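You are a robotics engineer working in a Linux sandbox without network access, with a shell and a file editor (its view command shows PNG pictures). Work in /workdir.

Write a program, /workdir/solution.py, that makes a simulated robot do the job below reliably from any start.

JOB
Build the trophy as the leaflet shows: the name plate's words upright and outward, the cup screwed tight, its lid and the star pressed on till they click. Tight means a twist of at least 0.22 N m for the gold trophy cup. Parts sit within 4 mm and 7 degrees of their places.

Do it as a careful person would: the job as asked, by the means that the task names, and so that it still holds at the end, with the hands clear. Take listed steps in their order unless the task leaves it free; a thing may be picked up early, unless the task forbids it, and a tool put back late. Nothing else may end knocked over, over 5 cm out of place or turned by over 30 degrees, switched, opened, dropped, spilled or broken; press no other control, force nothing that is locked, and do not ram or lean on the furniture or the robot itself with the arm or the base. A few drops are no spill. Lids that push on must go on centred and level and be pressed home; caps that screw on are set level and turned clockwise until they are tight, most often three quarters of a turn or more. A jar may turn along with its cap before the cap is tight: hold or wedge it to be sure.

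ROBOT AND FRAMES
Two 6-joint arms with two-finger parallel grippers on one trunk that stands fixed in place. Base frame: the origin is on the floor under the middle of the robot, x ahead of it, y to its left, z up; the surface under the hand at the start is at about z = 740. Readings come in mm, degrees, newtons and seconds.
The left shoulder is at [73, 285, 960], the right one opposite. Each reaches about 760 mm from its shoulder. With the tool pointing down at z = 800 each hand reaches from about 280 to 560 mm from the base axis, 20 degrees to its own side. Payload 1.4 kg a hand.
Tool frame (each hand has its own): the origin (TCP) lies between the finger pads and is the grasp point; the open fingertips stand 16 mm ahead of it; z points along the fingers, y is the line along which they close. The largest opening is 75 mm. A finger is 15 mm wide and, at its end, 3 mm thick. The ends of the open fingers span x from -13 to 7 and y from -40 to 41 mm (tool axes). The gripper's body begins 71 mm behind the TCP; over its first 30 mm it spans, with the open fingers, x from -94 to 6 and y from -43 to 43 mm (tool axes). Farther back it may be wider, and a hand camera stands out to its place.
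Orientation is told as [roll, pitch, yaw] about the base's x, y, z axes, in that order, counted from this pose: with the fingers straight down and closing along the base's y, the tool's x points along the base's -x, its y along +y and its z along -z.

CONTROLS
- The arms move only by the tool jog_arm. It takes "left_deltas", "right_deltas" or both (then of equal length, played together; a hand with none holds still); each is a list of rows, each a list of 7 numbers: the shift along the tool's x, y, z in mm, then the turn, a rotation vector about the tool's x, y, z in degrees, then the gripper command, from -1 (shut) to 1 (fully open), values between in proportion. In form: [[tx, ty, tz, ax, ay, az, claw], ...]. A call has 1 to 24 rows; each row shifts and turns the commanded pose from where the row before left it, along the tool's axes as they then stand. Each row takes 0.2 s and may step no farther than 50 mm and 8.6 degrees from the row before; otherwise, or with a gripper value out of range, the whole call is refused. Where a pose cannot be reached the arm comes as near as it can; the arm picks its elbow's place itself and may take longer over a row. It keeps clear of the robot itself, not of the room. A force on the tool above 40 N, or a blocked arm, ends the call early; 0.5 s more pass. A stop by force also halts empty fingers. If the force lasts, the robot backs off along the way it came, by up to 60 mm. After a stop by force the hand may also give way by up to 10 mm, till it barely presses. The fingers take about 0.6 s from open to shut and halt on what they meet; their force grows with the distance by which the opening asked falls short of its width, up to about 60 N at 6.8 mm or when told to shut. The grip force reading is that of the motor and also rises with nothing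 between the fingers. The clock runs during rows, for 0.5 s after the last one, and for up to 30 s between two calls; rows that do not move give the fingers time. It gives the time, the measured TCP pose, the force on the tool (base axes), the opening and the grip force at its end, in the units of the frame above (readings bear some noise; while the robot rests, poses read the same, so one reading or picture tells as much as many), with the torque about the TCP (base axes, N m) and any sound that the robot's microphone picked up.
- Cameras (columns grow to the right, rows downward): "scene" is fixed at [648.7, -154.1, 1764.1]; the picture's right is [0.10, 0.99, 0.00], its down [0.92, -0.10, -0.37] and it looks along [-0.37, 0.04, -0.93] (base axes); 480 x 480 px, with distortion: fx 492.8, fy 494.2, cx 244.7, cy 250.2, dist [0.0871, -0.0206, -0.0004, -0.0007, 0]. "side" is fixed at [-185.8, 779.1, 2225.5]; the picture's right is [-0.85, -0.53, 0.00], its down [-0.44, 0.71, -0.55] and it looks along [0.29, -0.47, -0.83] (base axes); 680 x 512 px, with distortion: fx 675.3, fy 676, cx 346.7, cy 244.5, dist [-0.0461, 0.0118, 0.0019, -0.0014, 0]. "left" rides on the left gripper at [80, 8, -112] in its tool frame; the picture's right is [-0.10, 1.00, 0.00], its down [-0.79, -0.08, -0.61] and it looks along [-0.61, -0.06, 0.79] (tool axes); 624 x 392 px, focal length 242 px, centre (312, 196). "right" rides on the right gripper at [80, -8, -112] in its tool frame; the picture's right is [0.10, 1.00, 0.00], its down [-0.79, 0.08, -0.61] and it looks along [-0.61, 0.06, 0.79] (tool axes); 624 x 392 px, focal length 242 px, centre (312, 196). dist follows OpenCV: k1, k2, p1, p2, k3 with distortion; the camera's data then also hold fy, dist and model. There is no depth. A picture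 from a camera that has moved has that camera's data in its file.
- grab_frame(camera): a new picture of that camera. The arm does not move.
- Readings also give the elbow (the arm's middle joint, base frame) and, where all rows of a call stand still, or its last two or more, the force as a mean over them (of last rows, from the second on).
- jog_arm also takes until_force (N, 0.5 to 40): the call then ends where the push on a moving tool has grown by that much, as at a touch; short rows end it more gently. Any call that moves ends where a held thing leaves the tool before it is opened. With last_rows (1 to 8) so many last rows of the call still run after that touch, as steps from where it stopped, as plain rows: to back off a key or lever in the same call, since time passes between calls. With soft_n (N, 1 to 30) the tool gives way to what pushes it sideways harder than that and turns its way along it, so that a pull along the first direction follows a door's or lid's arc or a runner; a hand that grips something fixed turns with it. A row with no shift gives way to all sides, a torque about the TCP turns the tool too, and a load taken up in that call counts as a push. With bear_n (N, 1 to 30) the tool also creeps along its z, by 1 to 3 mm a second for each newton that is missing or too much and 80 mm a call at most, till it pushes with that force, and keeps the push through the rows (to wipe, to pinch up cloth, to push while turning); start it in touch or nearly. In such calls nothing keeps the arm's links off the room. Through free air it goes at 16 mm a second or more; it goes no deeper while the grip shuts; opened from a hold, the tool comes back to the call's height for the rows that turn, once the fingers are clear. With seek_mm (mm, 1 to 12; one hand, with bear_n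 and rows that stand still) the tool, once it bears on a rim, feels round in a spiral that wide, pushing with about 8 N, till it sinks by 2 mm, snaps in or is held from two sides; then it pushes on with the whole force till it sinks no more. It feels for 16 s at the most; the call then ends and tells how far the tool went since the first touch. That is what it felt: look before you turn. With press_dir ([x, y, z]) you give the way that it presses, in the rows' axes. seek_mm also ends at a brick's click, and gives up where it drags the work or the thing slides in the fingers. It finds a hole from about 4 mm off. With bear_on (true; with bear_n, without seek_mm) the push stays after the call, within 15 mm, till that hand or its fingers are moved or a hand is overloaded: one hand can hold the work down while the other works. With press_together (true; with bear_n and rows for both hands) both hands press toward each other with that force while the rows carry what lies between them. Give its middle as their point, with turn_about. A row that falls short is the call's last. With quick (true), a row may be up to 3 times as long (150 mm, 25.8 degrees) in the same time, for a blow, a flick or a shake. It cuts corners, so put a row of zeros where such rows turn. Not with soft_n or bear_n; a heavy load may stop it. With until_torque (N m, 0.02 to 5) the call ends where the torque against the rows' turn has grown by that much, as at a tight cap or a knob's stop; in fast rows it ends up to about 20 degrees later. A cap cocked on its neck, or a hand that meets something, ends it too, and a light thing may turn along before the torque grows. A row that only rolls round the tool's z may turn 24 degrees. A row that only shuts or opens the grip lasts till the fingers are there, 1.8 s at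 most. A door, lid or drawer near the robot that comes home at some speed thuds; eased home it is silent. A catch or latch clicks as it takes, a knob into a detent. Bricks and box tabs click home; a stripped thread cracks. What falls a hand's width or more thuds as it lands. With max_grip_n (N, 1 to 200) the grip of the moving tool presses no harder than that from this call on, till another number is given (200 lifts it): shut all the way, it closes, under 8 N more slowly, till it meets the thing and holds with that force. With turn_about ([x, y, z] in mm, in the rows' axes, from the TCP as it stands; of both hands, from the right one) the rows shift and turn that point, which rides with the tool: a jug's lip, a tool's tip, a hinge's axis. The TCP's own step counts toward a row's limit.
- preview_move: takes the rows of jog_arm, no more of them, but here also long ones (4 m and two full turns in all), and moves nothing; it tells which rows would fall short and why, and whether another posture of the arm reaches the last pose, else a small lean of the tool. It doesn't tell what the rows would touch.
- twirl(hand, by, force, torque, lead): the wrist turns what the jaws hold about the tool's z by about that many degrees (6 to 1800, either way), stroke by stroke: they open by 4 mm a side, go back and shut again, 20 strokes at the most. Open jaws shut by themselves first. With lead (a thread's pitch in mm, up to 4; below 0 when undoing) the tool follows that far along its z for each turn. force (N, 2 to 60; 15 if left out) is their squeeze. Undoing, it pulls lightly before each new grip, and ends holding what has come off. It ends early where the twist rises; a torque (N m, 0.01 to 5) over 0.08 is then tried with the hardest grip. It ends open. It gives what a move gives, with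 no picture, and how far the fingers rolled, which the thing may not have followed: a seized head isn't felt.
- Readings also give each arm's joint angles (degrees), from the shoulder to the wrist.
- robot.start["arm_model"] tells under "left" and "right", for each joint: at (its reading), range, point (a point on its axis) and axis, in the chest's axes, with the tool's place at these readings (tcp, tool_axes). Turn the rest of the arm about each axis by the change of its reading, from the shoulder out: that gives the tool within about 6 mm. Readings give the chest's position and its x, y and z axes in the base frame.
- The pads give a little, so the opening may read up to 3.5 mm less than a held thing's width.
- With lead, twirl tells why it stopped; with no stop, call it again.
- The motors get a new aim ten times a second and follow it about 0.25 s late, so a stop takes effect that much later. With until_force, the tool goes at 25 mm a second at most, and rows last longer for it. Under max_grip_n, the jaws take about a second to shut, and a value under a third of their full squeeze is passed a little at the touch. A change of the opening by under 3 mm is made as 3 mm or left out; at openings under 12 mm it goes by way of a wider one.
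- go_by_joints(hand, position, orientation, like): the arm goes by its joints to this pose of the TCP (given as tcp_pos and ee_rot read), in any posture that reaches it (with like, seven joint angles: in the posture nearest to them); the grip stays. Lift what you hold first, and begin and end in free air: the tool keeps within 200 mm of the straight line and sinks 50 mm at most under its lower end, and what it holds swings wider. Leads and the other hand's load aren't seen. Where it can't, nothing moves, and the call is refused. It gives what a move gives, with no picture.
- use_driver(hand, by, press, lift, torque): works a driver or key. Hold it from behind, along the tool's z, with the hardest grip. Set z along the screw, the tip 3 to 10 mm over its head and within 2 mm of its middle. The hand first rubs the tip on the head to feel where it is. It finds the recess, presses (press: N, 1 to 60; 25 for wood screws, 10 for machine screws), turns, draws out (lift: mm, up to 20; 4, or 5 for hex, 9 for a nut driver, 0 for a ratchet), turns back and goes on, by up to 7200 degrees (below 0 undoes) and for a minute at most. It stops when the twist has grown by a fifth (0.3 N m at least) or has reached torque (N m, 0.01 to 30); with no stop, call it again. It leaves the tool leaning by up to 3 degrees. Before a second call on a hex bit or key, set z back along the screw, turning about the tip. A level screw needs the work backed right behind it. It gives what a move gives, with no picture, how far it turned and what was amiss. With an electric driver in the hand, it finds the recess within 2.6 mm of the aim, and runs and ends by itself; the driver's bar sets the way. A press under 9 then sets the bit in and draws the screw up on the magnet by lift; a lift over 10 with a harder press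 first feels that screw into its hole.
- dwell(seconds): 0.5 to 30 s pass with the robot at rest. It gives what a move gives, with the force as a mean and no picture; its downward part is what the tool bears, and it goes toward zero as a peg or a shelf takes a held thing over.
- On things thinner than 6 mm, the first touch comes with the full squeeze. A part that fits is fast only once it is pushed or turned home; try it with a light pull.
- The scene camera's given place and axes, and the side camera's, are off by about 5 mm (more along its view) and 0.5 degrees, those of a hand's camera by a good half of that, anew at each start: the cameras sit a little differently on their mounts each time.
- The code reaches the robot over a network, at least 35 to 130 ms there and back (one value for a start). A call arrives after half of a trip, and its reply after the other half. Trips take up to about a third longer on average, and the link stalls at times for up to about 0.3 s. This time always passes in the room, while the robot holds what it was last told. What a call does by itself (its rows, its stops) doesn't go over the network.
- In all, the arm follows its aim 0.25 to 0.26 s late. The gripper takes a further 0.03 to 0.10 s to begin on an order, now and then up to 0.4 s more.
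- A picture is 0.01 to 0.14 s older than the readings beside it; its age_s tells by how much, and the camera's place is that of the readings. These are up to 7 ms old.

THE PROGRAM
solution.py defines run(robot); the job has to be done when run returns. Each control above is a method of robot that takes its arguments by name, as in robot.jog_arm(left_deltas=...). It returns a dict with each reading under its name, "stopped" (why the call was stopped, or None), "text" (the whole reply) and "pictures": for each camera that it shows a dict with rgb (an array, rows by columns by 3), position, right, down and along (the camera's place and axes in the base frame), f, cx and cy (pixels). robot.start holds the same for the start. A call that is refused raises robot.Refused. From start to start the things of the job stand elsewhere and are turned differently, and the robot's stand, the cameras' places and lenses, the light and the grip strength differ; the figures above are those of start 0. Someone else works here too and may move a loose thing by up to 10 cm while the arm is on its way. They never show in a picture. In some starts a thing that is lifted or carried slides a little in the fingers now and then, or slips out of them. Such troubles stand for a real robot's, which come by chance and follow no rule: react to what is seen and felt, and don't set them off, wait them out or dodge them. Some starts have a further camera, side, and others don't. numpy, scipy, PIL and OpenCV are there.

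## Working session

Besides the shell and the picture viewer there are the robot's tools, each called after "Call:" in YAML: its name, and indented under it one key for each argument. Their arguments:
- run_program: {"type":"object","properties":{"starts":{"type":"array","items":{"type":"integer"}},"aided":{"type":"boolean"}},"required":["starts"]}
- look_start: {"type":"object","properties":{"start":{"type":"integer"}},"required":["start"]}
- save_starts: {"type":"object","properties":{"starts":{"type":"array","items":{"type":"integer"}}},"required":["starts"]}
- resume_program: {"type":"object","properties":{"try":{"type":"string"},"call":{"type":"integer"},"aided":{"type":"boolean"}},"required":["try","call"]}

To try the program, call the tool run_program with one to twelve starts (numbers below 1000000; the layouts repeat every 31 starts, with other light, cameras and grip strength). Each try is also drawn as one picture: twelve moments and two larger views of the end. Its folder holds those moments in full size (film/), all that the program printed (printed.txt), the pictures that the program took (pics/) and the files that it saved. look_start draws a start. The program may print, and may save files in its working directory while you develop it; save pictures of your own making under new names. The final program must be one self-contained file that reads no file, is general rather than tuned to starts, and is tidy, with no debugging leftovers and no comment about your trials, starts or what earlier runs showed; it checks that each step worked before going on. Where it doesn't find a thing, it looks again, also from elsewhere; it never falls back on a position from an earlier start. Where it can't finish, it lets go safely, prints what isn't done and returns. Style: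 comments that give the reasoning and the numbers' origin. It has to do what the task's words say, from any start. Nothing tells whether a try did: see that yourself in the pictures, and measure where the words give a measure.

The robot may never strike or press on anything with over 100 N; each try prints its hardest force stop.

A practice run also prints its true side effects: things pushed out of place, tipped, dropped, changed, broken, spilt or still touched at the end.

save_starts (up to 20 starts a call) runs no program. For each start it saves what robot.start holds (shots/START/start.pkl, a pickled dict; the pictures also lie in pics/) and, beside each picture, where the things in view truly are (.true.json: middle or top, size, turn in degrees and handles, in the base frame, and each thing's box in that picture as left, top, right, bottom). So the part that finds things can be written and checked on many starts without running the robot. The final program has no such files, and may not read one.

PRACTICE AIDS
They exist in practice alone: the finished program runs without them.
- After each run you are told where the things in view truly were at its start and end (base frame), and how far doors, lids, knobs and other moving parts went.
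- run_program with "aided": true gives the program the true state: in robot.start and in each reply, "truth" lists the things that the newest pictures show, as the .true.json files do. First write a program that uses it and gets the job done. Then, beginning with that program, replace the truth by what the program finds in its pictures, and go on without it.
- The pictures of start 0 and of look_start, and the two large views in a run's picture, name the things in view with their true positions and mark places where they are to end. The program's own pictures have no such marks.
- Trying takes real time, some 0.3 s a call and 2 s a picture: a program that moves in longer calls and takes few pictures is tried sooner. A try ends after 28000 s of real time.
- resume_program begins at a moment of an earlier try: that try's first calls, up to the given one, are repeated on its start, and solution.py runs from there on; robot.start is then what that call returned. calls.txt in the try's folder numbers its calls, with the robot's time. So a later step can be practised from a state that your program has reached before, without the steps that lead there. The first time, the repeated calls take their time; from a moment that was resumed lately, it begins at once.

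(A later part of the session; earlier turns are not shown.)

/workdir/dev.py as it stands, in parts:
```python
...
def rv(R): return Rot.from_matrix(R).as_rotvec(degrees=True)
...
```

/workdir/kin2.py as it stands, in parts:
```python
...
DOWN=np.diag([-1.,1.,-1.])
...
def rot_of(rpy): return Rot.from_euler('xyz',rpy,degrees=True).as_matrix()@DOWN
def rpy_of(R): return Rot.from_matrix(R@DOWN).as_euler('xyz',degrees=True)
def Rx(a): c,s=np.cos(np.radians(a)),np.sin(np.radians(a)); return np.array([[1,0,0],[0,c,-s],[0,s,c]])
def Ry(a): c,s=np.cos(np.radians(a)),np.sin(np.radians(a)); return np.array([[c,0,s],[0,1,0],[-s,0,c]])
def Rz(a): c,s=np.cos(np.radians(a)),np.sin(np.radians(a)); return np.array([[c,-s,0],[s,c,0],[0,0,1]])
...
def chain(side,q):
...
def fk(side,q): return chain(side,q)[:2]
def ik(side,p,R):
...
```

```bash
cd /workdir && python3 -c "import matplotlib; print(matplotlib.__version__)"; cat > tmp/fr.py <<'EOF'
import pickle,sys; sys.path.insert(0,'/workdir')
from kin2 import *
np.set_printoptions(precision=2,suppress=True,linewidth=190,floatmode='fixed',sign=' ')
s=np.array([1,1,-1,1,1,1.])
for st in (0,):
    D=pickle.load(open(f'runs/012_start{st}/fr.pkl','rb'))
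    for i,d in enumerate(D):
        if d['tag']=='steps' and i%2: continue
        print(d['tag'][:4].ljust(4),'%5.1f'%d['dq'][0],'%2d'%d['n'],(d['qc']-d['q'])*s, (d['q']-D[i-1-(d['tag']=='steps')]['q'])*s)
EOF
python3 tmp/fr.py
```

```text
rest   0.0  1 [ 0.21  0.37 -0.36 -0.63  0.29 -0.42] [ 0.12  0.11  0.83  1.11  0.14  0.88]
step   0.1  1 [ 0.37  0.59 -0.12 -0.40  0.50 -0.17] [ 0.05 -0.02 -0.04 -0.02 -0.01 -0.05]
step   0.1  1 [ 0.20  0.54  0.11 -0.13  0.29 -0.03] [ 0.36  0.25 -0.03 -0.07  0.41  0.06]
step   0.1  1 [ 0.36  0.58  0.32  0.04  0.48  0.14] [ 0.04  0.17 -0.01  0.03  0.01  0.04]
step   0.1  1 [ 0.46  0.80  0.50  0.20  0.68  0.33] [ 0.10 -0.02  0.02  0.04  0.00  0.00]
step   0.1  1 [ 0.37  0.65  0.63  0.38  0.36  0.44] [ 0.29  0.35  0.07  0.02  0.52  0.09]
step   0.1  1 [ 0.32  0.87  0.88  0.60  0.52  0.49] [ 0.25 -0.02 -0.05 -0.02  0.04  0.14]
step   0.1  1 [ 0.33  0.37  0.44  0.35  0.33  0.32] [ 0.19  0.70  0.64  0.45  0.39  0.38]
step   0.1  1 [ 0.44  0.54  0.62  0.57  0.51  0.43] [ 0.09  0.03  0.01 -0.02  0.02  0.09]
step   0.1  1 [ 0.29  0.24  0.24  0.08  0.51  0.57] [ 0.35  0.50  0.58  0.69  0.20  0.06]
step   0.1  1 [ 0.41  0.47  0.53  0.42  0.62  0.41] [ 0.08 -0.03 -0.09 -0.15  0.09  0.37]
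step   0.1  1 [ 0.42  0.67  0.71  0.60  0.45  0.71] [ 0.19 -0.01  0.01  0.03  0.38 -0.10]
step   0.1  1 [ 0.61  0.84  0.88  0.79  0.62  0.81] [ 0.01  0.03  0.04  0.01  0.02  0.10]
step   0.1  1 [ 0.70  0.63  0.76  0.58  0.67  0.70] [ 0.11  0.41  0.32  0.42  0.16  0.31]
step   0.1  1 [ 0.78  0.78  0.91  0.77  0.86  0.88] [ 0.12  0.05  0.05  0.01  0.00  0.02]
step   0.1  1 [ 0.67  0.47  0.71  0.55  0.79  0.68] [ 0.30  0.51  0.40  0.41  0.27  0.40]
step  -0.1  1 [ 0.50  0.25  0.47  0.35  0.60  0.51] [-0.03  0.03  0.03  0.00 -0.01 -0.03]
step  -0.1  1 [ 0.32  0.12  0.25  0.15  0.40  0.33] [-0.01 -0.07  0.03 -0.00  0.00 -0.01]
step  -0.1  1 [ 0.30 -0.12 -0.04 -0.10  0.19  0.10] [-0.18  0.03  0.09  0.05  0.00  0.02]
step  -0.1  1 [ 0.07 -0.30 -0.28 -0.26  0.00 -0.02] [ 0.03 -0.02  0.04 -0.04 -0.01 -0.07]
step  -0.1  1 [-0.14 -0.48 -0.44 -0.44 -0.20 -0.23] [ 0.01 -0.01 -0.04 -0.03  0.00  0.01]
step  -0.1  1 [-0.14 -0.68 -0.44 -0.43 -0.30 -0.43] [-0.20  0.00 -0.21 -0.21 -0.10  0.00]
step  -0.1  1 [-0.29 -0.77 -0.30 -0.59 -0.49 -0.20] [-0.05 -0.11 -0.33 -0.04 -0.00 -0.44]
step  -0.1  1 [-0.20 -0.93 -0.46 -0.78 -0.50 -0.41] [-0.29 -0.04 -0.04 -0.01 -0.20  0.01]
step  -0.1  1 [-0.19 -0.92 -0.58 -0.70 -0.42 -0.20] [-0.21 -0.21 -0.08 -0.28 -0.28 -0.40]
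step  -0.1  1 [-0.11 -1.10 -0.76 -0.89 -0.58 -0.22] [-0.29 -0.02 -0.03 -0.01 -0.04 -0.18]
step  -0.1  1 [-0.28 -0.83 -0.54 -0.73 -0.53 -0.20] [-0.03 -0.47 -0.42 -0.36 -0.24 -0.22]
step  -0.1  1 [-0.41 -0.96 -0.64 -0.90 -0.72 -0.33] [-0.07 -0.06 -0.09 -0.03 -0.02 -0.07]
step  -0.1  1 [-0.34 -0.50 -0.28 -0.60 -0.53 -0.55] [-0.27 -0.67 -0.56 -0.50 -0.38  0.03]
step  -0.1  1 [-0.44 -0.69 -0.45 -0.77 -0.71 -0.66] [-0.10 -0.00 -0.03 -0.03 -0.02 -0.09]
step  -0.1  1 [-0.49 -0.83 -0.51 -0.89 -0.90 -0.81] [-0.15 -0.07 -0.15 -0.08 -0.01 -0.05]
swin   2.0  2 [ 0.22  0.89  0.94  0.70  0.37  0.23] [ 1.28  0.28  0.56  0.41  0.73  0.96]
swin  -2.0  2 [-0.35 -0.93 -0.36 -0.43 -0.40 -0.39] [-1.42 -0.18 -0.70 -0.87 -1.23 -1.38]
swin   2.0  2 [ 0.27  0.66  0.77  0.57  0.21  0.37] [ 1.37  0.41  0.86  0.99  1.39  1.24]
swin  -2.0  2 [-0.26 -0.70 -0.42 -0.62 -0.47 -0.29] [-1.47 -0.64 -0.81 -0.81 -1.32 -1.33]
swin   2.0  4 [ 0.38  0.83  0.65  0.49  0.51  0.38] [ 1.36  0.47  0.93  0.89  1.02  1.33]
swin  -2.0  4 [-0.30 -0.86 -0.53 -0.68 -0.36 -0.24] [-1.32 -0.32 -0.81 -0.83 -1.13 -1.38]
swin   2.0  4 [ 0.37  0.86  0.91  0.92  0.47  0.66] [ 1.33  0.29  0.56  0.40  1.17  1.10]
swin  -2.0  4 [-0.47 -1.01 -0.73 -0.83 -0.60 -0.79] [-1.17 -0.14 -0.36 -0.25 -0.94 -0.55]
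swin   2.0 10 [ 0.23  0.26  0.42  0.32  0.43  0.42] [ 1.31  0.73  0.85  0.85  0.97  0.79]
swin  -2.0 10 [-0.68 -0.94 -0.65 -1.01 -0.87 -0.71] [-1.09 -0.79 -0.94 -0.67 -0.70 -0.87]
swin   2.0 10 [ 0.52  0.75  0.78  0.69  0.64  0.52] [ 0.79  0.30  0.58  0.29  0.49  0.77]
swin  -2.0 10 [-0.36 -0.98 -0.66 -0.88 -0.54 -0.59] [-1.12 -0.27 -0.57 -0.42 -0.82 -0.89]
swin   3.0  2 [ 0.31  0.72  0.67  0.66  0.56  0.62] [ 2.33  1.30  1.68  1.46  1.89  1.79]
swin  -3.0  2 [-0.34 -0.87 -0.29 -0.42 -0.55 -0.18] [-2.34 -1.41 -2.04 -1.92 -1.89 -2.19]
swin   3.0  2 [ 0.50  0.79  0.71  0.73  0.58  0.71] [ 2.16  1.34  2.00  1.85  1.88  2.10]
swin  -3.0  2 [-0.21 -0.78 -0.20 -0.52 -0.36 -0.25] [-2.29 -1.43 -2.10 -1.76 -2.06 -2.04]
swin   3.0  4 [ 0.33  0.64  0.78  0.62  0.29  0.25] [ 2.46  1.58  2.03  1.86  2.35  2.50]
swin  -3.0  4 [-0.22 -0.81 -0.68 -0.88 -0.54 -0.16] [-2.45 -1.55 -1.54 -1.50 -2.17 -2.59]
swin   3.0  4 [ 0.52  0.49  0.43  0.45  0.71  0.34] [ 2.26  1.70  1.88  1.68  1.75  2.50]
swin  -3.0  4 [-0.31 -1.00 -0.67 -0.78 -0.56 -0.25] [-2.16 -1.51 -1.90 -1.77 -1.73 -2.41]
swin   3.0 10 [ 0.60  0.82  0.75  0.66  0.78  0.71] [ 2.09  1.19  1.58  1.57  1.66  2.04]
swin  -3.0 10 [-0.40 -0.99 -0.59 -0.71 -0.63 -0.53] [-2.00 -1.19 -1.66 -1.63 -1.59 -1.76]
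swin   3.0 10 [ 0.60  0.62  0.69  0.79  0.90  0.81] [ 2.00  1.39  1.72  1.50  1.47  1.66]
swin  -3.0 10 [-0.31 -1.10 -0.59 -0.69 -0.51 -0.44] [-2.09 -1.27 -1.72 -1.52 -1.59 -1.75]
swin   5.0  2 [ 0.30  0.84  0.93  0.84  0.20  0.32] [ 4.40  3.06  3.48  3.47  4.29  4.24]
swin  -5.0  2 [-0.45 -0.83 -0.64 -0.71 -0.74 -0.57] [-4.26 -3.33 -3.44 -3.45 -4.06 -4.10]
swin   5.0  2 [ 0.33  0.84  1.00  1.05  0.45  0.65] [ 4.22  3.33  3.37  3.25  3.80  3.77]
swin  -5.0  2 [-0.23 -0.56 -0.27 -0.51 -0.59  0.03] [-4.44 -3.60 -3.73 -3.44 -3.95 -4.37]
swin   5.0  4 [ 0.38  0.56  0.57  0.59  0.37  0.60] [ 4.39  3.88  4.16  3.90  4.04  4.43]
swin  -5.0  4 [-0.29 -1.24 -0.84 -0.80 -0.46 -0.23] [-4.33 -3.20 -3.59 -3.61 -4.18 -4.17]
swin   5.0  4 [ 0.21  0.52  0.64  0.77  0.31  0.33] [ 4.50  3.24  3.52  3.43  4.23  4.44]
swin  -5.0  4 [-0.43 -0.99 -0.62 -0.74 -0.74 -0.56] [-4.37 -3.48 -3.74 -3.49 -3.95 -4.11]
swin   5.0 10 [ 0.34  0.90  0.87  0.78  0.84  0.57] [ 4.23  3.11  3.51  3.49  3.42  3.88]
swin  -5.0 10 [-0.30 -0.71 -0.50 -0.69 -0.66 -0.63] [-4.36 -3.39 -3.63 -3.53 -3.50 -3.81]
swin   5.0 10 [ 0.49  0.40  0.35  0.43  0.56  0.51] [ 4.21  3.88  4.15  3.88  3.78  3.86]
swin  -5.0 10 [-0.28 -0.75 -0.53 -0.88 -0.50 -0.42] [-4.23 -3.85 -4.12 -3.69 -3.94 -4.07]
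pre   -3.0  3 [-0.30 -0.93 -0.89 -1.16 -0.60 -0.36] [-2.99 -2.82 -2.64 -2.73 -2.90 -3.06]
pre    2.5  3 [ 0.29  0.59  0.46  0.46  0.46  0.41] [ 1.91  0.98  1.14  0.88  1.44  1.73]
on     0.3  1 [ 0.41  0.45  0.49  0.63  0.45  0.34] [ 0.18  0.43  0.28  0.14  0.31  0.37]
on     0.3  1 [ 0.27  0.57  0.46  0.49  0.41  0.51] [ 0.44  0.18  0.33  0.44  0.34  0.13]
on     0.3  1 [ 0.47  0.65  0.69  0.73  0.69  0.72] [ 0.10  0.22  0.07  0.06  0.03  0.09]
on     0.3  1 [ 0.39  0.45  0.66  0.71  0.61  0.36] [ 0.38  0.50  0.33  0.32  0.38  0.66]
pre   -0.7  3 [-0.14 -0.14 -0.02 -0.07 -0.05 -0.18] [-0.16 -0.11 -0.03  0.08 -0.04 -0.16]
pre   -3.0  3 [-0.29 -0.88 -0.77 -0.89 -0.56 -0.26] [-2.85 -2.27 -2.25 -2.18 -2.49 -2.92]
pre    2.5  3 [ 0.38  0.88  0.80  0.80  0.44  0.30] [ 1.83  0.74  0.93  0.81  1.50  1.94]
on     0.3  3 [ 0.47  0.76  0.54  0.57  0.55  0.69] [ 0.22  0.43  0.56  0.53  0.18 -0.08]
on     0.3  3 [ 0.46  0.66  0.72  0.66  0.51  0.50] [ 0.31  0.40  0.12  0.21  0.34  0.49]
on     0.3  3 [ 0.51  0.59  0.49  0.50  0.49  0.75] [ 0.25  0.37  0.53  0.46  0.32  0.05]
on     0.3  3 [ 0.47  0.54  0.55  0.51  0.43  0.43] [ 0.34  0.35  0.24  0.29  0.37  0.62]
pre   -0.7  3 [-0.07 -0.11 -0.18 -0.17 -0.26 -0.21] [-0.16 -0.05  0.03 -0.02 -0.01 -0.06]
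pre   -3.0  3 [-0.17 -0.83 -0.59 -0.66 -0.59 -0.05] [-2.90 -2.29 -2.59 -2.51 -2.67 -3.16]
pre    2.5  3 [ 0.22  0.51  0.51  0.59  0.37  0.44] [ 2.11  1.17  1.40  1.24  1.54  2.01]
on     0.5  1 [ 0.23  0.69  0.81  0.82  0.38  0.28] [ 0.49  0.32  0.20  0.28  0.49  0.66]
on     0.5  1 [ 0.23  0.50  0.50  0.50  0.34  0.29] [ 0.51  0.69  0.81  0.82  0.53  0.49]
on     0.5  1 [ 0.39  0.69  0.57  0.48  0.61  0.66] [ 0.34  0.31  0.43  0.52  0.23  0.13]
on     0.5  1 [ 0.48  0.74  0.71  0.75  0.66  0.56] [ 0.41  0.45  0.37  0.23  0.45  0.60]
pre   -1.5  3 [-0.38 -0.71 -0.67 -0.56 -0.43 -0.51] [-0.64 -0.04 -0.13 -0.19 -0.41 -0.43]
pre   -3.0  3 [-0.08 -0.88 -0.64 -0.76 -0.47  0.04] [-3.30 -2.83 -3.03 -2.79 -2.96 -3.55]
pre    2.5  3 [ 0.42  0.77  0.66  0.68  0.34  0.34] [ 2.00  0.85  1.20  1.06  1.69  2.20]
on     0.5  3 [ 0.50  0.48  0.37  0.39  0.35  0.54] [ 0.41  0.79  0.79  0.79  0.50  0.30]
on     0.5  3 [ 0.35  0.40  0.40  0.40  0.35  0.31] [ 0.65  0.58  0.47  0.49  0.50  0.73]
on     0.5  3 [ 0.42  0.26  0.37  0.51  0.52  0.68] [ 0.43  0.64  0.53  0.39  0.33  0.13]
on     0.5  3 [ 0.42  0.53  0.57  0.52  0.55  0.50] [ 0.50  0.23  0.31  0.49  0.47  0.68]
pre   -1.5  3 [-0.32 -0.81 -0.61 -0.81 -0.56 -0.26] [-0.77 -0.16 -0.32 -0.17 -0.39 -0.74]
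pre   -3.0  3 [-0.06 -0.64 -0.35 -0.73 -0.19 -0.04] [-3.26 -3.16 -3.26 -3.08 -3.37 -3.21]
pre    2.5  3 [ 0.47  0.67  0.48  0.29  0.51  0.58] [ 1.97  1.19  1.67  1.48  1.80  1.88]
on     1.0  1 [ 0.23  0.59  0.48  0.59  0.37  0.39] [ 1.24  1.08  1.00  0.70  1.14  1.19]
on     1.0  1 [ 0.48  0.53  0.48  0.64  0.74  0.47] [ 0.75  1.06  1.00  0.95  0.63  0.92]
on     1.0  1 [ 0.40  0.72  0.71  0.63  0.51  0.41] [ 1.08  0.81  0.77  1.01  1.23  1.06]
on     1.0  1 [ 0.34  0.59  0.44  0.30  0.45  0.46] [ 1.06  1.12  1.27  1.33  1.06  0.95]
pre   -3.5  3 [-0.18 -1.21 -1.02 -1.11 -0.48 -0.32] [-2.98 -1.70 -2.04 -2.09 -2.57 -2.72]
pre   -3.0  3 [-0.22 -1.04 -0.98 -1.04 -0.61 -0.09] [-2.96 -3.17 -3.04 -3.07 -2.86 -3.22]
pre    2.5  3 [ 0.49  0.69  0.67  0.56  0.57  0.79] [ 1.79  0.77  0.85  0.90  1.31  1.62]
on     1.0  3 [ 0.47  0.77  0.61  0.54  0.69  0.82] [ 1.01  0.92  1.06  1.02  0.89  0.97]
on     1.0  3 [ 0.58  0.52  0.45  0.51  0.54  0.47] [ 0.89  1.24  1.16  1.03  1.15  1.35]
on     1.0  3 [ 0.56  0.59  0.62  0.58  0.75  0.57] [ 1.02  0.94  0.83  0.93  0.79  0.90]
on     1.0  3 [ 0.28  0.27 -0.14 -0.05  0.52  0.30] [ 1.28  1.32  1.75  1.63  1.23  1.27]
pre   -3.5  3 [-0.46 -0.92 -0.82 -1.00 -0.67 -0.69] [-2.76 -2.31 -2.82 -2.55 -2.31 -2.51]
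pre   -3.0  3 [-0.11 -0.83 -0.65 -0.83 -0.21 -0.09] [-3.35 -3.09 -3.17 -3.17 -3.46 -3.60]
pre    3.0  3 [ 0.38  0.45  0.52  0.46  0.42  0.42] [ 2.50  1.71  1.83  1.70  2.38  2.49]
rest   0.0  1 [ 0.36  0.45  0.49  0.44  0.41  0.40] [ 0.02  0.00  0.03  0.02  0.00  0.02]
rest   0.0  1 [ 0.36  0.42  0.44  0.41  0.44  0.49] [ 0.01  0.02  0.05  0.03 -0.02 -0.09]
rest   0.0  1 [ 0.34  0.51  0.52  0.51  0.43  0.48] [ 0.02 -0.08 -0.08 -0.10  0.00  0.02]
rest   0.0  1 [ 0.33  0.48  0.47  0.48  0.43  0.47] [ 0.01  0.02  0.05  0.03  0.00  0.01]Traceback (most recent call last):
  File "<string>", line 1, in <module>
    import matplotlib; print(matplotlib.__version__)
    ^^^^^^^^^^^^^^^^^
ModuleNotFoundError: No module named 'matplotlib'
```

```bash
cd /workdir && cat > tmp/fr.py <<'EOF'
import pickle,sys; sys.path.insert(0,'/workdir')
from kin2 import *
np.set_printoptions(precision=2,suppress=True,linewidth=190,floatmode='fixed',sign=' ')
s=np.array([1,1,-1,1,1,1.])
for st in (0,):
    D=pickle.load(open(f'runs/012_start{st}/fr.pkl','rb'))
    for i,d in enumerate(D[:50]):
        p,R,P,A=chain('right',d['q']); tau=np.array([A[j]@(np.cross((p-P[j])/1000,d['F'])+d['T']) for j in range(6)])
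        print(i,(d['qc']-d['q'])*s, (d['q']-D[i-1]['q'])*s,tau*s,d['qr']-d['q'])
EOF
python3 tmp/fr.py | cut -c1-170
```

```text
0 [ 0.21  0.37 -0.36 -0.63  0.29 -0.42] [ 0.12  0.11  0.83  1.11  0.14  0.88] [ 0.11 -0.20  0.36 -0.15 -0.07 -0.01] [-0.03  0.01  0.02 -0.03 -0.01 -0.02]
1 [ 0.28  0.50 -0.21 -0.50  0.41 -0.25] [ 0.03 -0.03 -0.05 -0.03 -0.02 -0.07] [-0.12 -0.19 -0.04  0.18  0.05 -0.01] [ 0.04  0.04 -0.03 -0.01  0.01  0.05]
2 [ 0.37  0.59 -0.12 -0.40  0.50 -0.17] [ 0.02  0.01  0.01  0.00  0.00  0.02] [ 0.11 -0.15  0.38 -0.21 -0.06  0.02] [ 0.02  0.03 -0.02 -0.01  0.00  0.03]
3 [ 0.45  0.58 -0.06 -0.33  0.60 -0.08] [ 0.02  0.11  0.04  0.03  0.00  0.02] [-0.28  0.20 -0.34  0.16  0.13 -0.01] [ 0.00  0.02  0.02 -0.04 -0.00  0.02]
4 [ 0.20  0.54  0.11 -0.13  0.29 -0.03] [ 0.35  0.14 -0.07 -0.10  0.41  0.05] [ 0.15  0.09 -0.14  0.03 -0.12  0.02] [ 0.06 -0.02 -0.05  0.07 -0.01  0.07]
5 [ 0.29  0.64  0.18 -0.05  0.38  0.06] [ 0.02  0.00  0.03  0.02  0.00  0.02] [-0.11  0.02 -0.28  0.23  0.05 -0.00] [ 0.04 -0.02 -0.02  0.04 -0.02 -0.04]
6 [ 0.36  0.58  0.32  0.04  0.48  0.14] [ 0.02  0.16 -0.03  0.00  0.00  0.02] [-0.11  0.16 -0.19  0.08  0.04 -0.02] [ 0.02  0.01 -0.05  0.04 -0.02  0.04]
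7 [ 0.36  0.70  0.40  0.10  0.58  0.23] [ 0.10 -0.02  0.02  0.04  0.00  0.00] [-0.34 -0.01  0.05 -0.02  0.12 -0.03] [ 0.01  0.04 -0.03 -0.00 -0.02  0.03]
8 [ 0.46  0.80  0.50  0.20  0.68  0.33] [ 0.00  0.00 -0.00  0.00  0.00  0.00] [-0.13 -0.22  0.22 -0.02  0.06 -0.04] [ 0.01  0.04 -0.03 -0.00 -0.02  0.03]
9 [ 0.28  0.55  0.55  0.30  0.26  0.36] [ 0.28  0.35  0.04 -0.00  0.52  0.08] [-0.13  0.19 -0.46  0.28  0.05 -0.01] [ 0.04 -0.01  0.01 -0.00 -0.04 -0.04]
10 [ 0.37  0.65  0.63  0.38  0.36  0.44] [ 0.02  0.00  0.03  0.02  0.00  0.02] [-0.21  0.29 -0.68  0.43  0.08 -0.00] [ 0.02 -0.02  0.04 -0.03 -0.04 -0.06]
11 [ 0.26  0.77  0.76  0.48  0.43  0.43] [ 0.21 -0.03 -0.03 -0.00  0.03  0.11] [ 0.12  0.28 -0.21 -0.01 -0.05  0.01] [-0.09  0.01  0.01 -0.03 -0.07  0.03]
12 [ 0.32  0.87  0.88  0.60  0.52  0.49] [ 0.04  0.00 -0.02 -0.02  0.01  0.04] [-0.21 -0.02  0.02  0.01  0.07 -0.02] [-0.03  0.01 -0.01 -0.00  0.02 -0.01]
13 [ 0.34  0.27  0.38  0.30  0.33  0.23] [ 0.08  0.70  0.59  0.40  0.28  0.37] [-0.12  0.11 -0.43  0.32  0.08 -0.07] [-0.01  0.01 -0.02 -0.01  0.03  0.03]
14 [ 0.33  0.37  0.44  0.35  0.33  0.32] [ 0.11  0.00  0.05  0.05  0.10  0.01] [-0.30 -0.01 -0.20  0.19  0.13 -0.05] [-0.02  0.01  0.03 -0.05 -0.07  0.02]
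15 [ 0.51  0.45  0.56  0.49  0.55  0.49] [-0.08  0.02 -0.03 -0.05 -0.12 -0.07] [ 0.09 -0.05 -0.24  0.26 -0.06  0.01] [ 0.06 -0.01  0.00 -0.01  0.05 -0.01]
16 [ 0.44  0.54  0.62  0.57  0.51  0.43] [ 0.16  0.01  0.04  0.03  0.14  0.16] [-0.10 -0.15 -0.03  0.10  0.05 -0.03] [-0.00 -0.02  0.04 -0.04 -0.09 -0.07]
17 [ 0.44  0.63  0.72  0.66  0.61  0.53] [ 0.10  0.01  0.01  0.00 -0.00 -0.00] [-0.25  0.19 -0.33  0.20  0.10 -0.04] [-0.00 -0.03  0.05 -0.04 -0.09  0.03]
18 [ 0.29  0.24  0.24  0.08  0.51  0.57] [ 0.26  0.49  0.58  0.69  0.20  0.06] [-0.05  0.30 -1.09  0.71  0.02  0.02] [-0.06 -0.02  0.02 -0.03 -0.09 -0.03]
19 [ 0.37  0.39  0.38  0.26  0.53  0.36] [ 0.02 -0.05 -0.04 -0.08  0.08  0.31] [-0.01  0.08 -0.58  0.46  0.01 -0.03] [-0.08  0.03 -0.02  0.06 -0.07 -0.04]
20 [ 0.41  0.47  0.53  0.42  0.62  0.41] [ 0.06  0.02 -0.04 -0.06  0.01  0.05] [-0.22  0.04 -0.25  0.21  0.12 -0.04] [-0.04  0.01 -0.06  0.02 -0.08  0.01]
21 [ 0.56  0.58  0.61  0.51  0.83  0.56] [-0.05 -0.01  0.02  0.02 -0.11 -0.05] [-0.48 -0.13 -0.35  0.44  0.26 -0.07] [ 0.02  0.02 -0.05  0.00  0.03  0.06]
22 [ 0.42  0.67  0.71  0.60  0.45  0.71] [ 0.25  0.00 -0.00  0.01  0.49 -0.05] [-0.05  0.17 -0.31  0.13 -0.03  0.01] [-0.03  0.01 -0.05  0.10  0.05  0.01]
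23 [ 0.51  0.74  0.78  0.69  0.52  0.71] [ 0.01  0.03  0.04  0.01  0.02  0.10] [-0.03  0.02 -0.06  0.01  0.03 -0.02] [-0.04 -0.02 -0.02  0.09 -0.08  0.01]
24 [ 0.61  0.84  0.88  0.79  0.62  0.81] [ 0.00  0.00 -0.00  0.00  0.00  0.00] [-0.09  0.11 -0.38  0.28  0.08 -0.05] [-0.04 -0.02 -0.02  0.09 -0.08  0.01]
25 [ 0.57  0.61  0.76  0.59  0.46  0.57] [ 0.14  0.34  0.22  0.30  0.27  0.33] [-0.29  0.15 -0.31  0.18  0.14 -0.04] [-0.08  0.04 -0.09  0.09 -0.04 -0.03]
26 [ 0.70  0.63  0.76  0.58  0.67  0.70] [-0.03  0.08  0.09  0.11 -0.11 -0.03] [-0.18  0.04 -0.02 -0.02  0.05 -0.01] [-0.05 -0.03  0.00 -0.03  0.07  0.00]
27 [ 0.72  0.71  0.84  0.67  0.77  0.83] [ 0.07  0.02  0.02  0.00 -0.01 -0.03] [-0.31  0.36 -0.68  0.32  0.17 -0.09] [-0.02 -0.05  0.02 -0.03  0.07  0.03]
28 [ 0.78  0.78  0.91  0.77  0.86  0.88] [ 0.05  0.03  0.03  0.01  0.01  0.05] [ 0.05  0.11 -0.32  0.20 -0.02 -0.03] [ 0.03 -0.08  0.05 -0.04  0.06 -0.02]
29 [ 0.72  0.41  0.65  0.46  0.68  0.53] [ 0.16  0.48  0.36  0.41  0.28  0.45] [-0.17  0.69 -1.25  0.61  0.04 -0.04] [-0.03  0.05  0.02  0.05  0.08 -0.07]
30 [ 0.67  0.47  0.71  0.55  0.79  0.68] [ 0.15  0.03  0.04  0.00 -0.01 -0.05] [-0.13  0.02 -0.17  0.12  0.07 -0.05] [ 0.03  0.01 -0.04  0.05 -0.01 -0.02]
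31 [ 0.58  0.35  0.58  0.45  0.69  0.59] [-0.01  0.02  0.02  0.00 -0.00 -0.01] [-0.18  0.21 -0.42  0.18  0.10 -0.03] [ 0.04 -0.01 -0.02  0.05 -0.01 -0.01]
32 [ 0.50  0.25  0.47  0.35  0.60  0.51] [-0.02  0.01  0.01  0.00 -0.01 -0.02] [-0.14  0.17 -0.47  0.29  0.06 -0.04] [-0.04 -0.02 -0.01 -0.05 -0.00  0.01]
33 [ 0.40  0.15  0.37  0.25  0.50  0.41] [ 0.00  0.00 -0.00  0.00  0.00  0.00] [-0.12  0.24 -0.73  0.48  0.05 -0.02] [-0.04 -0.02 -0.01 -0.05 -0.00  0.01]
34 [ 0.32  0.12  0.25  0.15  0.40  0.33] [-0.01 -0.07  0.03 -0.00  0.00 -0.01] [ 0.14  0.46 -0.92  0.48 -0.09  0.01] [-0.03  0.06 -0.08  0.15 -0.00  0.03]
35 [ 0.39  0.00  0.08  0.00  0.29  0.20] [-0.17  0.02  0.06  0.05  0.01  0.03] [ 0.20  0.13 -0.44  0.30 -0.09  0.01] [-0.06 -0.06 -0.02 -0.00 -0.01 -0.00]
36 [ 0.30 -0.12 -0.04 -0.10  0.19  0.10] [-0.01  0.02  0.02  0.00 -0.00 -0.01] [ 0.16  0.14 -0.34  0.23 -0.09  0.05] [-0.05 -0.08  0.00 -0.01 -0.01  0.00]
37 [ 0.20 -0.22 -0.14 -0.20  0.09  0.00] [ 0.00  0.00 -0.00  0.00  0.00  0.00] [ 0.11  0.13 -0.18  0.09 -0.04  0.04] [-0.05 -0.08  0.00 -0.01 -0.01  0.00]
38 [ 0.07 -0.30 -0.28 -0.26  0.00 -0.02] [ 0.03 -0.02  0.04 -0.04 -0.01 -0.07] [-0.12 -0.33  0.58 -0.28  0.05 -0.03] [ 0.02 -0.06  0.05 -0.07  0.00  0.08]
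39 [-0.03 -0.40 -0.36 -0.34 -0.10 -0.12] [ 0.00  0.00 -0.02 -0.02  0.00  0.00] [ 0.28 -0.20  0.32 -0.09 -0.20  0.07] [ 0.02 -0.06  0.03  0.06  0.00  0.08]
40 [-0.14 -0.48 -0.44 -0.44 -0.20 -0.23] [ 0.01 -0.02 -0.02 -0.00  0.00  0.01] [-0.13 -0.16  0.31 -0.18  0.04 -0.05] [ 0.01 -0.04  0.01  0.06  0.00  0.07]
41 [-0.04 -0.58 -0.34 -0.33 -0.20 -0.33] [-0.20  0.00 -0.21 -0.21 -0.10  0.00] [ 0.35 -0.22  0.50 -0.25 -0.18  0.05] [ 0.01 -0.04  0.10 -0.03  0.00 -0.03]
42 [-0.14 -0.68 -0.44 -0.43 -0.30 -0.43] [ 0.00  0.00 -0.00  0.00  0.00  0.00] [ 0.06  0.08  0.25 -0.27 -0.06 -0.03] [ 0.01 -0.04  0.10 -0.03  0.00 -0.03]
43 [-0.21 -0.69 -0.21 -0.47 -0.32 -0.21] [-0.03 -0.09 -0.33 -0.05 -0.08 -0.32] [ 0.00 -0.00 -0.08  0.11 -0.02  0.05] [ 0.04  0.05 -0.03  0.02 -0.02 -0.01]
44 [-0.29 -0.77 -0.30 -0.59 -0.49 -0.20] [-0.02 -0.02 -0.00  0.02  0.07 -0.11] [ 0.16  0.11  0.09 -0.15 -0.05  0.04] [ 0.06 -0.03 -0.03  0.01  0.01  0.00]
45 [-0.13 -0.83 -0.36 -0.68 -0.30 -0.33] [-0.26 -0.04 -0.04 -0.01 -0.29  0.04] [-0.25  0.13  0.24 -0.32  0.14 -0.01] [ 0.02  0.01 -0.08  0.02 -0.00 -0.03]
46 [-0.20 -0.93 -0.46 -0.78 -0.50 -0.41] [-0.03  0.00  0.00  0.00  0.09 -0.03] [ 0.18 -0.11  0.38 -0.25 -0.09  0.04] [-0.05  0.01 -0.07  0.01 -0.10 -0.11]
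47 [-0.23 -0.84 -0.53 -0.63 -0.53 -0.14] [-0.07 -0.20 -0.04 -0.25 -0.07 -0.37] [-0.03 -0.16  0.53 -0.35 -0.00  0.06] [ 0.02  0.00  0.09 -0.03 -0.03 -0.04]
48 [-0.19 -0.92 -0.58 -0.70 -0.42 -0.20] [-0.14 -0.02 -0.04 -0.03 -0.21 -0.04] [ 0.26 -0.22  0.89 -0.63 -0.15  0.02] [-0.04  0.02  0.05 -0.00 -0.02 -0.00]
49 [-0.29 -1.02 -0.68 -0.80 -0.52 -0.30] [ 0.00  0.00 -0.00  0.00  0.00  0.00] [ 0.25 -0.06  0.19 -0.11 -0.10  0.05] [-0.04 -0.08  0.05 -0.00 -0.02 -0.00]
```

```bash
cd /workdir && cat > ex9.py <<'EOF'
def run(robot):
    h='right'; out=[]
    def go(tag,q1,n=3,still=3):
        nonlocal qc
        P=[fk(h,q) for q in np.linspace(qc,q1,n+1)]; qc=q1
        r=robot.jog_arm(right_deltas=[list(map(float,[*a[1].T@(b[0]-a[0]),*rv(a[1].T@b[1]),-1])) for a,b in zip(P[:-1],P[1:])]+[[0,0,0,0,0,0,-1]]*still)
        q=ik(h,np.array(r[h+'_tcp_pos']),rot_of(r[h+'_ee_rot']))
        out.append(dict(tag=tag,qc=qc.copy(),q=q,F=r.get(h+'_mean force',r[h+'_contact_force']),T=r[h+'_torque'],stop=r['stopped']))
        if r['stopped']: print(tag,r['stopped'],r[h+'_contact_force']); qc=q
        return q
    for x,y,tilt,roll in [(400,-300,0,0),(430,-310,35,0),(400,-300,25,80)]:
        p=np.array([x,y,900.]); R=Ry(-tilt)@Rz(roll)@DOWN if roll==0 else Rx(tilt)@Rz(roll)@DOWN
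        r=robot.go_by_joints(hand=h,position=list(p),orientation=list(map(float,rpy_of(R)))); qc=ik(h,p,R)
        go('down',ik(h,p-[0,0,110],R),6)
        for d in [(0,0,-130),(0,0,-145),(0,0,-160),(0,0,-175),(0,0,-190),(0,10,-190),(0,-10,-190),(10,0,-190),(-10,0,-190),(0,0,-190),(0,0,-205),(0,0,-190),(0,0,-175),(0,0,-160),(0,0,-145),(0,0,-130)]:
            go('press',ik(h,p+d,R))
        go('up',ik(h,p,R),6)
    pickle.dump(out,open('k.pkl','wb'))
    for o in out: print(o['tag'],(o['qc']-o['q']),fk(h,o['qc'])[0]-fk(h,o['q'])[0],fk(h,o['q'])[0],o['F'],o['T'])
EOF
cat kin2.py dev.py ex9.py > solution.py
```

```text
(no output)
```

Call:
run_program:
  starts: [0]
  aided: true

```text
start 0: the program ran to its end; ended at 95 s after 57 calls; force stops 12, the hardest at 68 N; side effects: none; picture: runs/013_start0/film.png
truly, at the start (base frame, mm): trophy base middle [336.0, -165.0, 824.0], turned -98.0 degrees; silver name plate middle [467.0, 98.0, 763.0], turned -94.0 degrees; white marble drum middle [492.0, -93.0, 749.0], turned -76.0 degrees; gold column dish middle [357.0, -427.0, 746.0], turned -138.0 degrees; blue column middle [388.0, -14.0, 775.0], turned -54.0 degrees; silver column top middle [494.0, -198.0, 748.0], turned 39.0 degrees; gold cup stem middle [370.0, 119.0, 754.0], turned 31.0 degrees; gold trophy cup middle [231.0, -478.0, 769.0], turned -164.0 degrees; gold cup lid middle [263.0, -345.0, 755.0], turned -144.0 degrees; red star middle [226.0, 285.0, 746.0], turned -9.0 degrees; parts stand middle [466.0, 73.0, 747.0], turned -94.0 degrees; leaflet middle [663.0, -20.0, 873.0], turned -90.0 degrees
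truly, at the end (base frame, mm): trophy base middle [336.0, -165.0, 824.0], turned -98.0 degrees; silver name plate middle [467.0, 98.0, 763.0], turned -94.0 degrees; white marble drum middle [492.0, -93.0, 749.0], turned -76.0 degrees; gold column dish middle [357.0, -427.0, 746.0], turned -138.0 degrees; blue column middle [388.0, -14.0, 775.0], turned -54.0 degrees; silver column top middle [494.0, -198.0, 748.0], turned 39.0 degrees; gold cup stem middle [370.0, 119.0, 754.0], turned 31.0 degrees; gold trophy cup middle [231.0, -478.0, 769.0], turned -164.0 degrees; gold cup lid middle [263.0, -345.0, 755.0], turned -144.0 degrees; red star middle [226.0, 285.0, 746.0], turned -9.0 degrees; parts stand middle [466.0, 73.0, 747.0], turned -94.0 degrees; leaflet middle [663.0, -20.0, 873.0], turned -90.0 degrees
 0.9  -0.2] [34.1 -3.8 -9.7] [ 395.9 -306.2  764.7] [-15.45, 1.87, 37.17] [0.0, 0.1, 0.0]
press [ 0.   1.5 -0.4 -8.8  0.7 -0.2] [32.9 -3.1  6.2] [ 397.1 -306.9  763.8] [-11.21, 0.76, 21.38] [0.02, 0.32, -0.03]
up [-0.1 -0.2 -2.5  3.4  0.3 -0.1] [ 1.1 -1.4  9.2] [ 428.9 -308.6  890.8] [-0.08, 0.06, -0.99] [0.01, -0.04, -0.01]
down [-0.3  0.7  0.5 -0.6 -0.5 -0.3] [-2.3 -0.1 -5.4] [ 402.3 -299.9  795.4] [-0.07, 0.38, 0.81] [-0.02, 0.06, 0.02]
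press [-0.3  0.6  0.6 -0.7 -0.5 -0.3] [-2.8  0.2 -5. ] [ 402.8 -300.2  775. ] [0.41, 0.37, 0.9] [0.01, 0.0, -0.02]
press [-0.3  0.6  0.3 -0.4 -0.5 -0.3] [-2.   0.2 -3.8] [ 402.  -300.2  758.8] [0.19, 0.25, 0.71] [-0.03, 0.01, 0.0]
press [-0.3  2.6  0.5 -2.4 -0.5 -0.4] [ -2.7   0.3 -16.2] [ 402.7 -300.3  756.2] [-0.98, -0.73, 9.61] [-0.04, 0.04, 0.03]
press [-0.1  4.7  0.8 -5.  -0.1 -0.4] [ -2.8   0.1 -29.4] [ 402.8 -300.1  754.4] [-3.35, -1.25, 19.43] [-0.05, 0.04, -0.01]
press [ 0.3  6.4  1.5 -8.   0.9 -0.7] [ -3.1  -0.6 -42.5] [ 403.1 -299.4  752.5] [-4.54, -2.62, 27.88] [-0.05, 0.1, 0.05]
press [ 1.6  6.2  2.  -8.5  0.7 -0.9] [ -3.4   7.4 -42.5] [ 403.4 -297.4  752.5] [-3.24, -4.89, 27.9] [-0.01, 0.14, -0.01]
press [ 0.1  6.   1.7 -7.8  2.7 -2.1] [ -3.   -7.4 -42.1] [ 403.  -302.6  752.1] [-3.58, -1.18, 26.3] [-0.01, 0.1, 0.01]
press [ 1.2  6.1  1.1 -9.1  2.4 -1.7] [  6.4  -0.3 -41.9] [ 403.6 -299.7  751.9] [-4.67, -3.86, 27.07] [-0.01, 0.09, 0.0]
press [ 1.1  5.8  2.8 -7.7  2.5 -1.8] [-11.7   0.1 -42.6] [ 401.7 -300.1  752.6] [-0.89, -4.0, 27.26] [0.02, 0.15, -0.04]
press [ 1.2  6.   1.9 -8.1  2.4 -1.7] [ -3.3   0.2 -42.2] [ 403.3 -300.2  752.2] [-3.72, -3.59, 26.84] [0.01, 0.15, -0.01]
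press [  1.2   7.7   1.9 -10.7   2.4  -1.7] [ -1.3  -0.1 -52.7] [ 401.3 -299.9  747.7] [-4.86, -4.47, 33.55] [0.02, 0.09, 0.01]
press [ 1.1  5.9  2.1 -8.4  2.4 -1.8] [ -3.2  -0.1 -42.2] [ 403.2 -299.9  752.2] [-2.61, -3.49, 27.74] [0.04, 0.15, -0.04]
press [ 1.1  3.6  2.1 -6.2  2.4 -1.8] [ -3.1   0.  -29.1] [ 403.1 -300.   754.1] [-0.09, -3.03, 19.92] [0.04, 0.13, -0.04]
press [ 1.   1.4  2.  -4.   2.1 -1.1] [ -3.3  -0.1 -16.1] [ 403.3 -299.9  756.1] [1.28, -1.79, 11.01] [0.01, 0.08, -0.06]
press [ 0.5 -0.3  1.3 -1.2  1.3 -0.7] [-2.9 -0.7 -2.9] [ 402.9 -299.3  757.9] [1.95, -0.57, 2.91] [0.02, 0.05, -0.02]
press [ 0.3 -1.   0.5  0.5  0.7 -0.3] [-2.5 -0.4  3.5] [ 402.5 -299.6  766.5] [0.99, -0.38, -1.01] [0.05, 0.0, 0.01]
up [ 0.3 -0.8 -0.6  0.6  0.7 -0.2] [ 1.5 -0.7  6.6] [ 398.5 -299.3  893.4] [0.02, -0.1, -0.68] [0.04, 0.01, -0.02]
```

```bash
cd /workdir && head -12 runs/013_start0/printed.txt | cut -c1-220; cat > tmp/k.py <<'EOF'
import pickle,sys; sys.path.insert(0,'/workdir')
from kin2 import *
np.set_printoptions(precision=1,suppress=True,linewidth=190,floatmode='fixed',sign=' ')
D=pickle.load(open(f'runs/013_start0/k.pkl','rb')); X=[];Y=[]
for i,d in enumerate(D):
    p,R,P,A=chain('right',d['q']); tau=-np.array([A[j]@(np.cross((p-P[j])/1000,d['F'])+d['T']) for j in range(6)])
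    if i<38 and i%1==0: print(i,'S' if d['stop'] else ' ',d['qc']-d['q'],tau,p,np.array(d['F']))
    if not d['stop']: X.append(d['qc']-d['q']); Y.append(tau)
X=np.array(X);Y=np.array(Y); print([round((X[:,j]@Y[:,j])/(X[:,j]@X[:,j]),3) for j in range(6)])
EOF
python3 tmp/k.py
```

```text
press stopped in row 4 (right hand): the force on the tool passed its limit at 45 N (the readings are from after the stop); the commanded pose is now the measured one [-0.6, 1.5, 2.6]
press stopped in row 3 (right hand): the force on the tool passed its limit at 55 N (the readings are from after the stop); the commanded pose is now the measured one [-1.0, 0.0, 6.5]
press stopped in row 3 (right hand): the force on the tool passed its limit at 52 N (the readings are from after the stop); the commanded pose is now the measured one [-2.7, 0.6, 8.2]
press stopped in row 3 (right hand): the force on the tool passed its limit at 49 N (the readings are from after the stop); the commanded pose is now the measured one [-0.2, 0.3, 1.8]
press stopped in row 3 (right hand): the force on the tool passed its limit at 56 N (the readings are from after the stop); the commanded pose is now the measured one [-1.2, 0.2, 5.5]
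press stopped in row 3 (right hand): the force on the tool passed its limit at 68 N (the readings are from after the stop); the commanded pose is now the measured one [1.5, -0.8, 0.1]
press stopped in row 3 (right hand): the force on the tool passed its limit at 57 N (the readings are from after the stop); the commanded pose is now the measured one [-0.4, 0.7, 1.5]
press stopped in row 3 (right hand): the force on the tool passed its limit at 59 N (the readings are from after the stop); the commanded pose is now the measured one [-1.6, 0.2, 5.4]
press stopped in row 3 (right hand): the force on the tool passed its limit at 58 N (the readings are from after the stop); the commanded pose is now the measured one [-2.0, 1.1, 6.6]
press stopped in row 3 (right hand): the force on the tool passed its limit at 48 N (the readings are from after the stop); the commanded pose is now the measured one [-0.4, -0.6, 2.1]
press stopped in row 4 (right hand): the force on the tool passed its limit at 53 N (the readings are from after the stop); the commanded pose is now the measured one [-0.2, -0.2, 1.5]
press stopped in row 5 (right hand): the force on the tool passed its limit at 42 N (the readings are from after the stop); the commanded pose is now the measured one [-0.5, 0.6, 3.2]
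0   [-0.1  0.9 -0.0 -0.3  0.3 -0.1] [-0.1  0.2  0.0 -0.1  0.1 -0.0] [ 401.4 -298.2  795.0] [-0.1  0.2  0.8]
1   [-0.1  0.8  0.1 -0.5  0.3 -0.1] [-0.0  0.2  0.0 -0.1  0.0 -0.0] [ 401.7 -298.3  775.5] [-0.2  0.1  0.8]
2   [-0.1  0.8  0.4 -0.6  0.3 -0.1] [ 0.0  0.2  0.1 -0.1 -0.0  0.0] [ 402.6 -298.3  760.7] [-0.1 -0.1  0.7]
3   [-0.1  1.8  0.7 -1.9  0.3 -0.1] [-0.1  2.7  1.3 -0.3  0.0 -0.0] [ 403.7 -298.3  753.4] [ 0.1  0.3  8.2]
4   [-0.1  3.9  0.7 -4.0  0.3 -0.1] [-0.2  4.3  1.3 -1.1  0.1 -0.0] [ 403.4 -298.3  751.4] [-2.1  0.7 14.6]
5   [-0.2  5.6  1.3 -6.8  0.3 -0.2] [-0.1  6.6  2.4 -1.3  0.1 -0.0] [ 403.6 -297.9  749.6] [-1.8  0.2 21.5]
6   [ 0.7  5.4  1.6 -7.1 -0.1  0.9] [ 0.5  6.6  2.4 -1.4 -0.2  0.0] [ 403.7 -294.9  749.8] [-1.9 -1.5 21.5]
7   [-1.0  5.3  1.7 -7.2  1.2 -0.9] [-0.8  6.5  2.5 -1.2  0.4 -0.1] [ 403.7 -300.1  749.5] [-1.4  2.1 20.7]
8   [ 0.1  5.1  1.4 -8.7  1.2  0.3] [-0.0  6.0  1.8 -1.7  0.1 -0.0] [ 404.3 -297.4  749.7] [-2.7 -0.0 20.0]
9   [ 0.1  5.0  3.1 -7.0  1.2  0.3] [ 0.1  7.9  4.3 -0.4  0.1 -0.0] [ 403.4 -297.0  750.0] [ 1.9 -0.2 23.2]
10   [ 0.1  5.3  1.8 -7.3  1.2  0.3] [-0.1  6.7  2.4 -1.4  0.1  0.0] [ 403.7 -297.1  749.7] [-1.9  0.1 21.7]
11   [  0.1   7.1   2.3 -10.0   1.2   0.3] [ 0.0  9.1  3.4 -1.9  0.1 -0.0] [ 404.0 -297.5  747.9] [-2.1 -0.1 29.4]
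12   [ 0.1  4.9  2.5 -8.1  1.2  0.3] [ 0.1  7.0  3.1 -1.0  0.1 -0.0] [ 403.8 -297.3  749.8] [-0.0 -0.1 21.7]
13   [ 0.0  2.8  2.5 -5.8  1.1  0.2] [-0.1  5.4  3.2 -0.1  0.1  0.0] [ 404.0 -297.1  751.2] [  2.3   0.1  15.2]
14   [ 0.1  1.3  1.4 -2.7  1.1  0.3] [-0.1  3.1  2.2  0.2  0.1  0.0] [ 403.6 -297.5  753.0] [ 2.4  0.2  7.9]
15   [ 0.0 -0.6  1.2 -0.6  1.1  0.2] [-0.1  1.0  1.3  0.5  0.1 -0.0] [ 403.3 -297.1  754.9] [ 2.6  0.3  1.6]
16   [ 0.0 -1.0  0.4  0.6  0.7  0.2] [ 0.2 -0.1  0.3  0.3 -0.1  0.0] [ 401.9 -298.4  764.8] [ 1.0 -0.5 -0.9]
17   [ 0.1 -0.6 -0.9  0.6  0.7  0.2] [ 0.1 -0.3 -0.3  0.0 -0.0 -0.0] [ 397.1 -299.0  892.9] [-0.1 -0.0 -1.0]
18   [-0.1  0.8  0.3 -0.7 -0.0 -0.3] [-0.0  0.3  0.3  0.1  0.0  0.0] [ 432.3 -309.2  795.5] [ 0.2  0.0  0.7]
19   [-0.2  0.9  0.5 -0.9 -0.1 -0.4] [-0.1  0.5  0.5  0.2  0.1 -0.1] [ 432.7 -308.9  775.6] [ 0.6  0.3  1.2]
20   [-0.1  2.4  0.3 -2.2 -0.0 -0.4] [-0.0  3.1  0.8  0.1  0.1 -0.1] [ 431.7 -309.1  766.6] [-4.5  0.3 11.9]
21   [-0.2  5.2  0.4 -5.1 -0.2 -0.4] [ 0.0  7.1  0.7 -0.3  0.0  0.0] [ 431.7 -309.2  764.0] [-13.4   0.1  28.4]
22 S [ -0.2   9.5   0.7 -10.8  -0.2  -0.5] [-0.6  0.7  0.3  0.0  0.2 -0.1] [ 429.0 -308.8  767.0] [-0.6  1.5  2.6]
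23 S [ -0.2  13.7   0.3 -15.9  -0.1  -0.5] [ 0.1  1.9  1.0  0.3 -0.0 -0.1] [ 423.4 -308.5  767.2] [-1.0  0.0  6.5]
24 S [  1.5  14.1   0.3 -17.8   1.0   1.1] [-0.2  2.1  0.6 -0.0  0.1  0.0] [ 417.1 -307.7  766.3] [-2.7  0.6  8.2]
25 S [ -2.0  14.2   0.1 -18.0  -0.8  -1.9] [-0.1  0.5  0.2  0.0  0.0 -0.1] [ 415.7 -307.6  766.3] [-0.2  0.3  1.8]
26 S [ -0.2  15.4  -1.8 -19.1   0.3  -0.4] [-0.0  1.5  0.6  0.0  0.0 -0.0] [ 409.5 -306.5  765.8] [-1.2  0.2  5.5]
27 S [ -0.2  13.7   2.7 -21.8   0.5  -0.4] [ 0.3  0.3  0.7  0.4 -0.1  0.0] [ 408.3 -306.5  765.3] [ 1.5 -0.8  0.1]
28 S [ -0.2  15.0   0.2 -21.4   0.5  -0.4] [-0.2  0.3  0.1 -0.1  0.2 -0.0] [ 404.9 -306.1  766.2] [-0.4  0.7  1.5]
29 S [ -0.2  18.5  -0.2 -24.7   0.6  -0.4] [-0.0  1.4  0.4 -0.0  0.0 -0.1] [ 404.6 -305.9  765.4] [-1.6  0.2  5.4]
30 S [ -0.1  15.4   0.2 -24.4   0.7  -0.3] [-0.4  1.5  0.4 -0.2  0.2 -0.0] [ 394.0 -305.9  764.6] [-2.0  1.1  6.6]
31 S [ -0.1  11.9   0.6 -22.1   0.7  -0.3] [ 0.2  0.5  0.2 -0.0 -0.0  0.0] [ 391.4 -306.0  764.5] [-0.4 -0.6  2.1]
32 S [ -0.0   8.5   1.1 -19.5   0.8  -0.2] [ 0.1  0.4  0.2  0.0 -0.0 -0.0] [ 391.0 -305.9  765.3] [-0.2 -0.2  1.5]
33 S [  0.0   4.9   0.2 -13.2   0.9  -0.2] [-0.5  8.6  1.1 -1.2  0.4 -0.1] [ 395.9 -306.2  764.7] [-15.4   1.9  37.2]
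34   [ 0.0  1.5 -0.4 -8.8  0.7 -0.2] [-0.1  4.3 -0.6 -1.4  0.2 -0.1] [ 397.1 -306.9  763.8] [-11.2   0.8  21.4]
35   [-0.1 -0.2 -2.5  3.4  0.3 -0.1] [-0.0 -0.3 -0.3 -0.1  0.0 -0.0] [ 428.9 -308.6  890.8] [-0.1  0.1 -1.0]
36   [-0.3  0.7  0.5 -0.6 -0.5 -0.3] [-0.2  0.2  0.1 -0.1  0.1 -0.0] [ 402.3 -299.9  795.4] [-0.1  0.4  0.8]
37   [-0.3  0.6  0.6 -0.7 -0.5 -0.3] [-0.1  0.4  0.3  0.1  0.1 -0.0] [ 402.8 -300.2  775.0] [ 0.4  0.4  0.9]
[np.float64(1.005), np.float64(1.307), np.float64(1.356), np.float64(0.149), np.float64(0.13), np.float64(0.144)]
```

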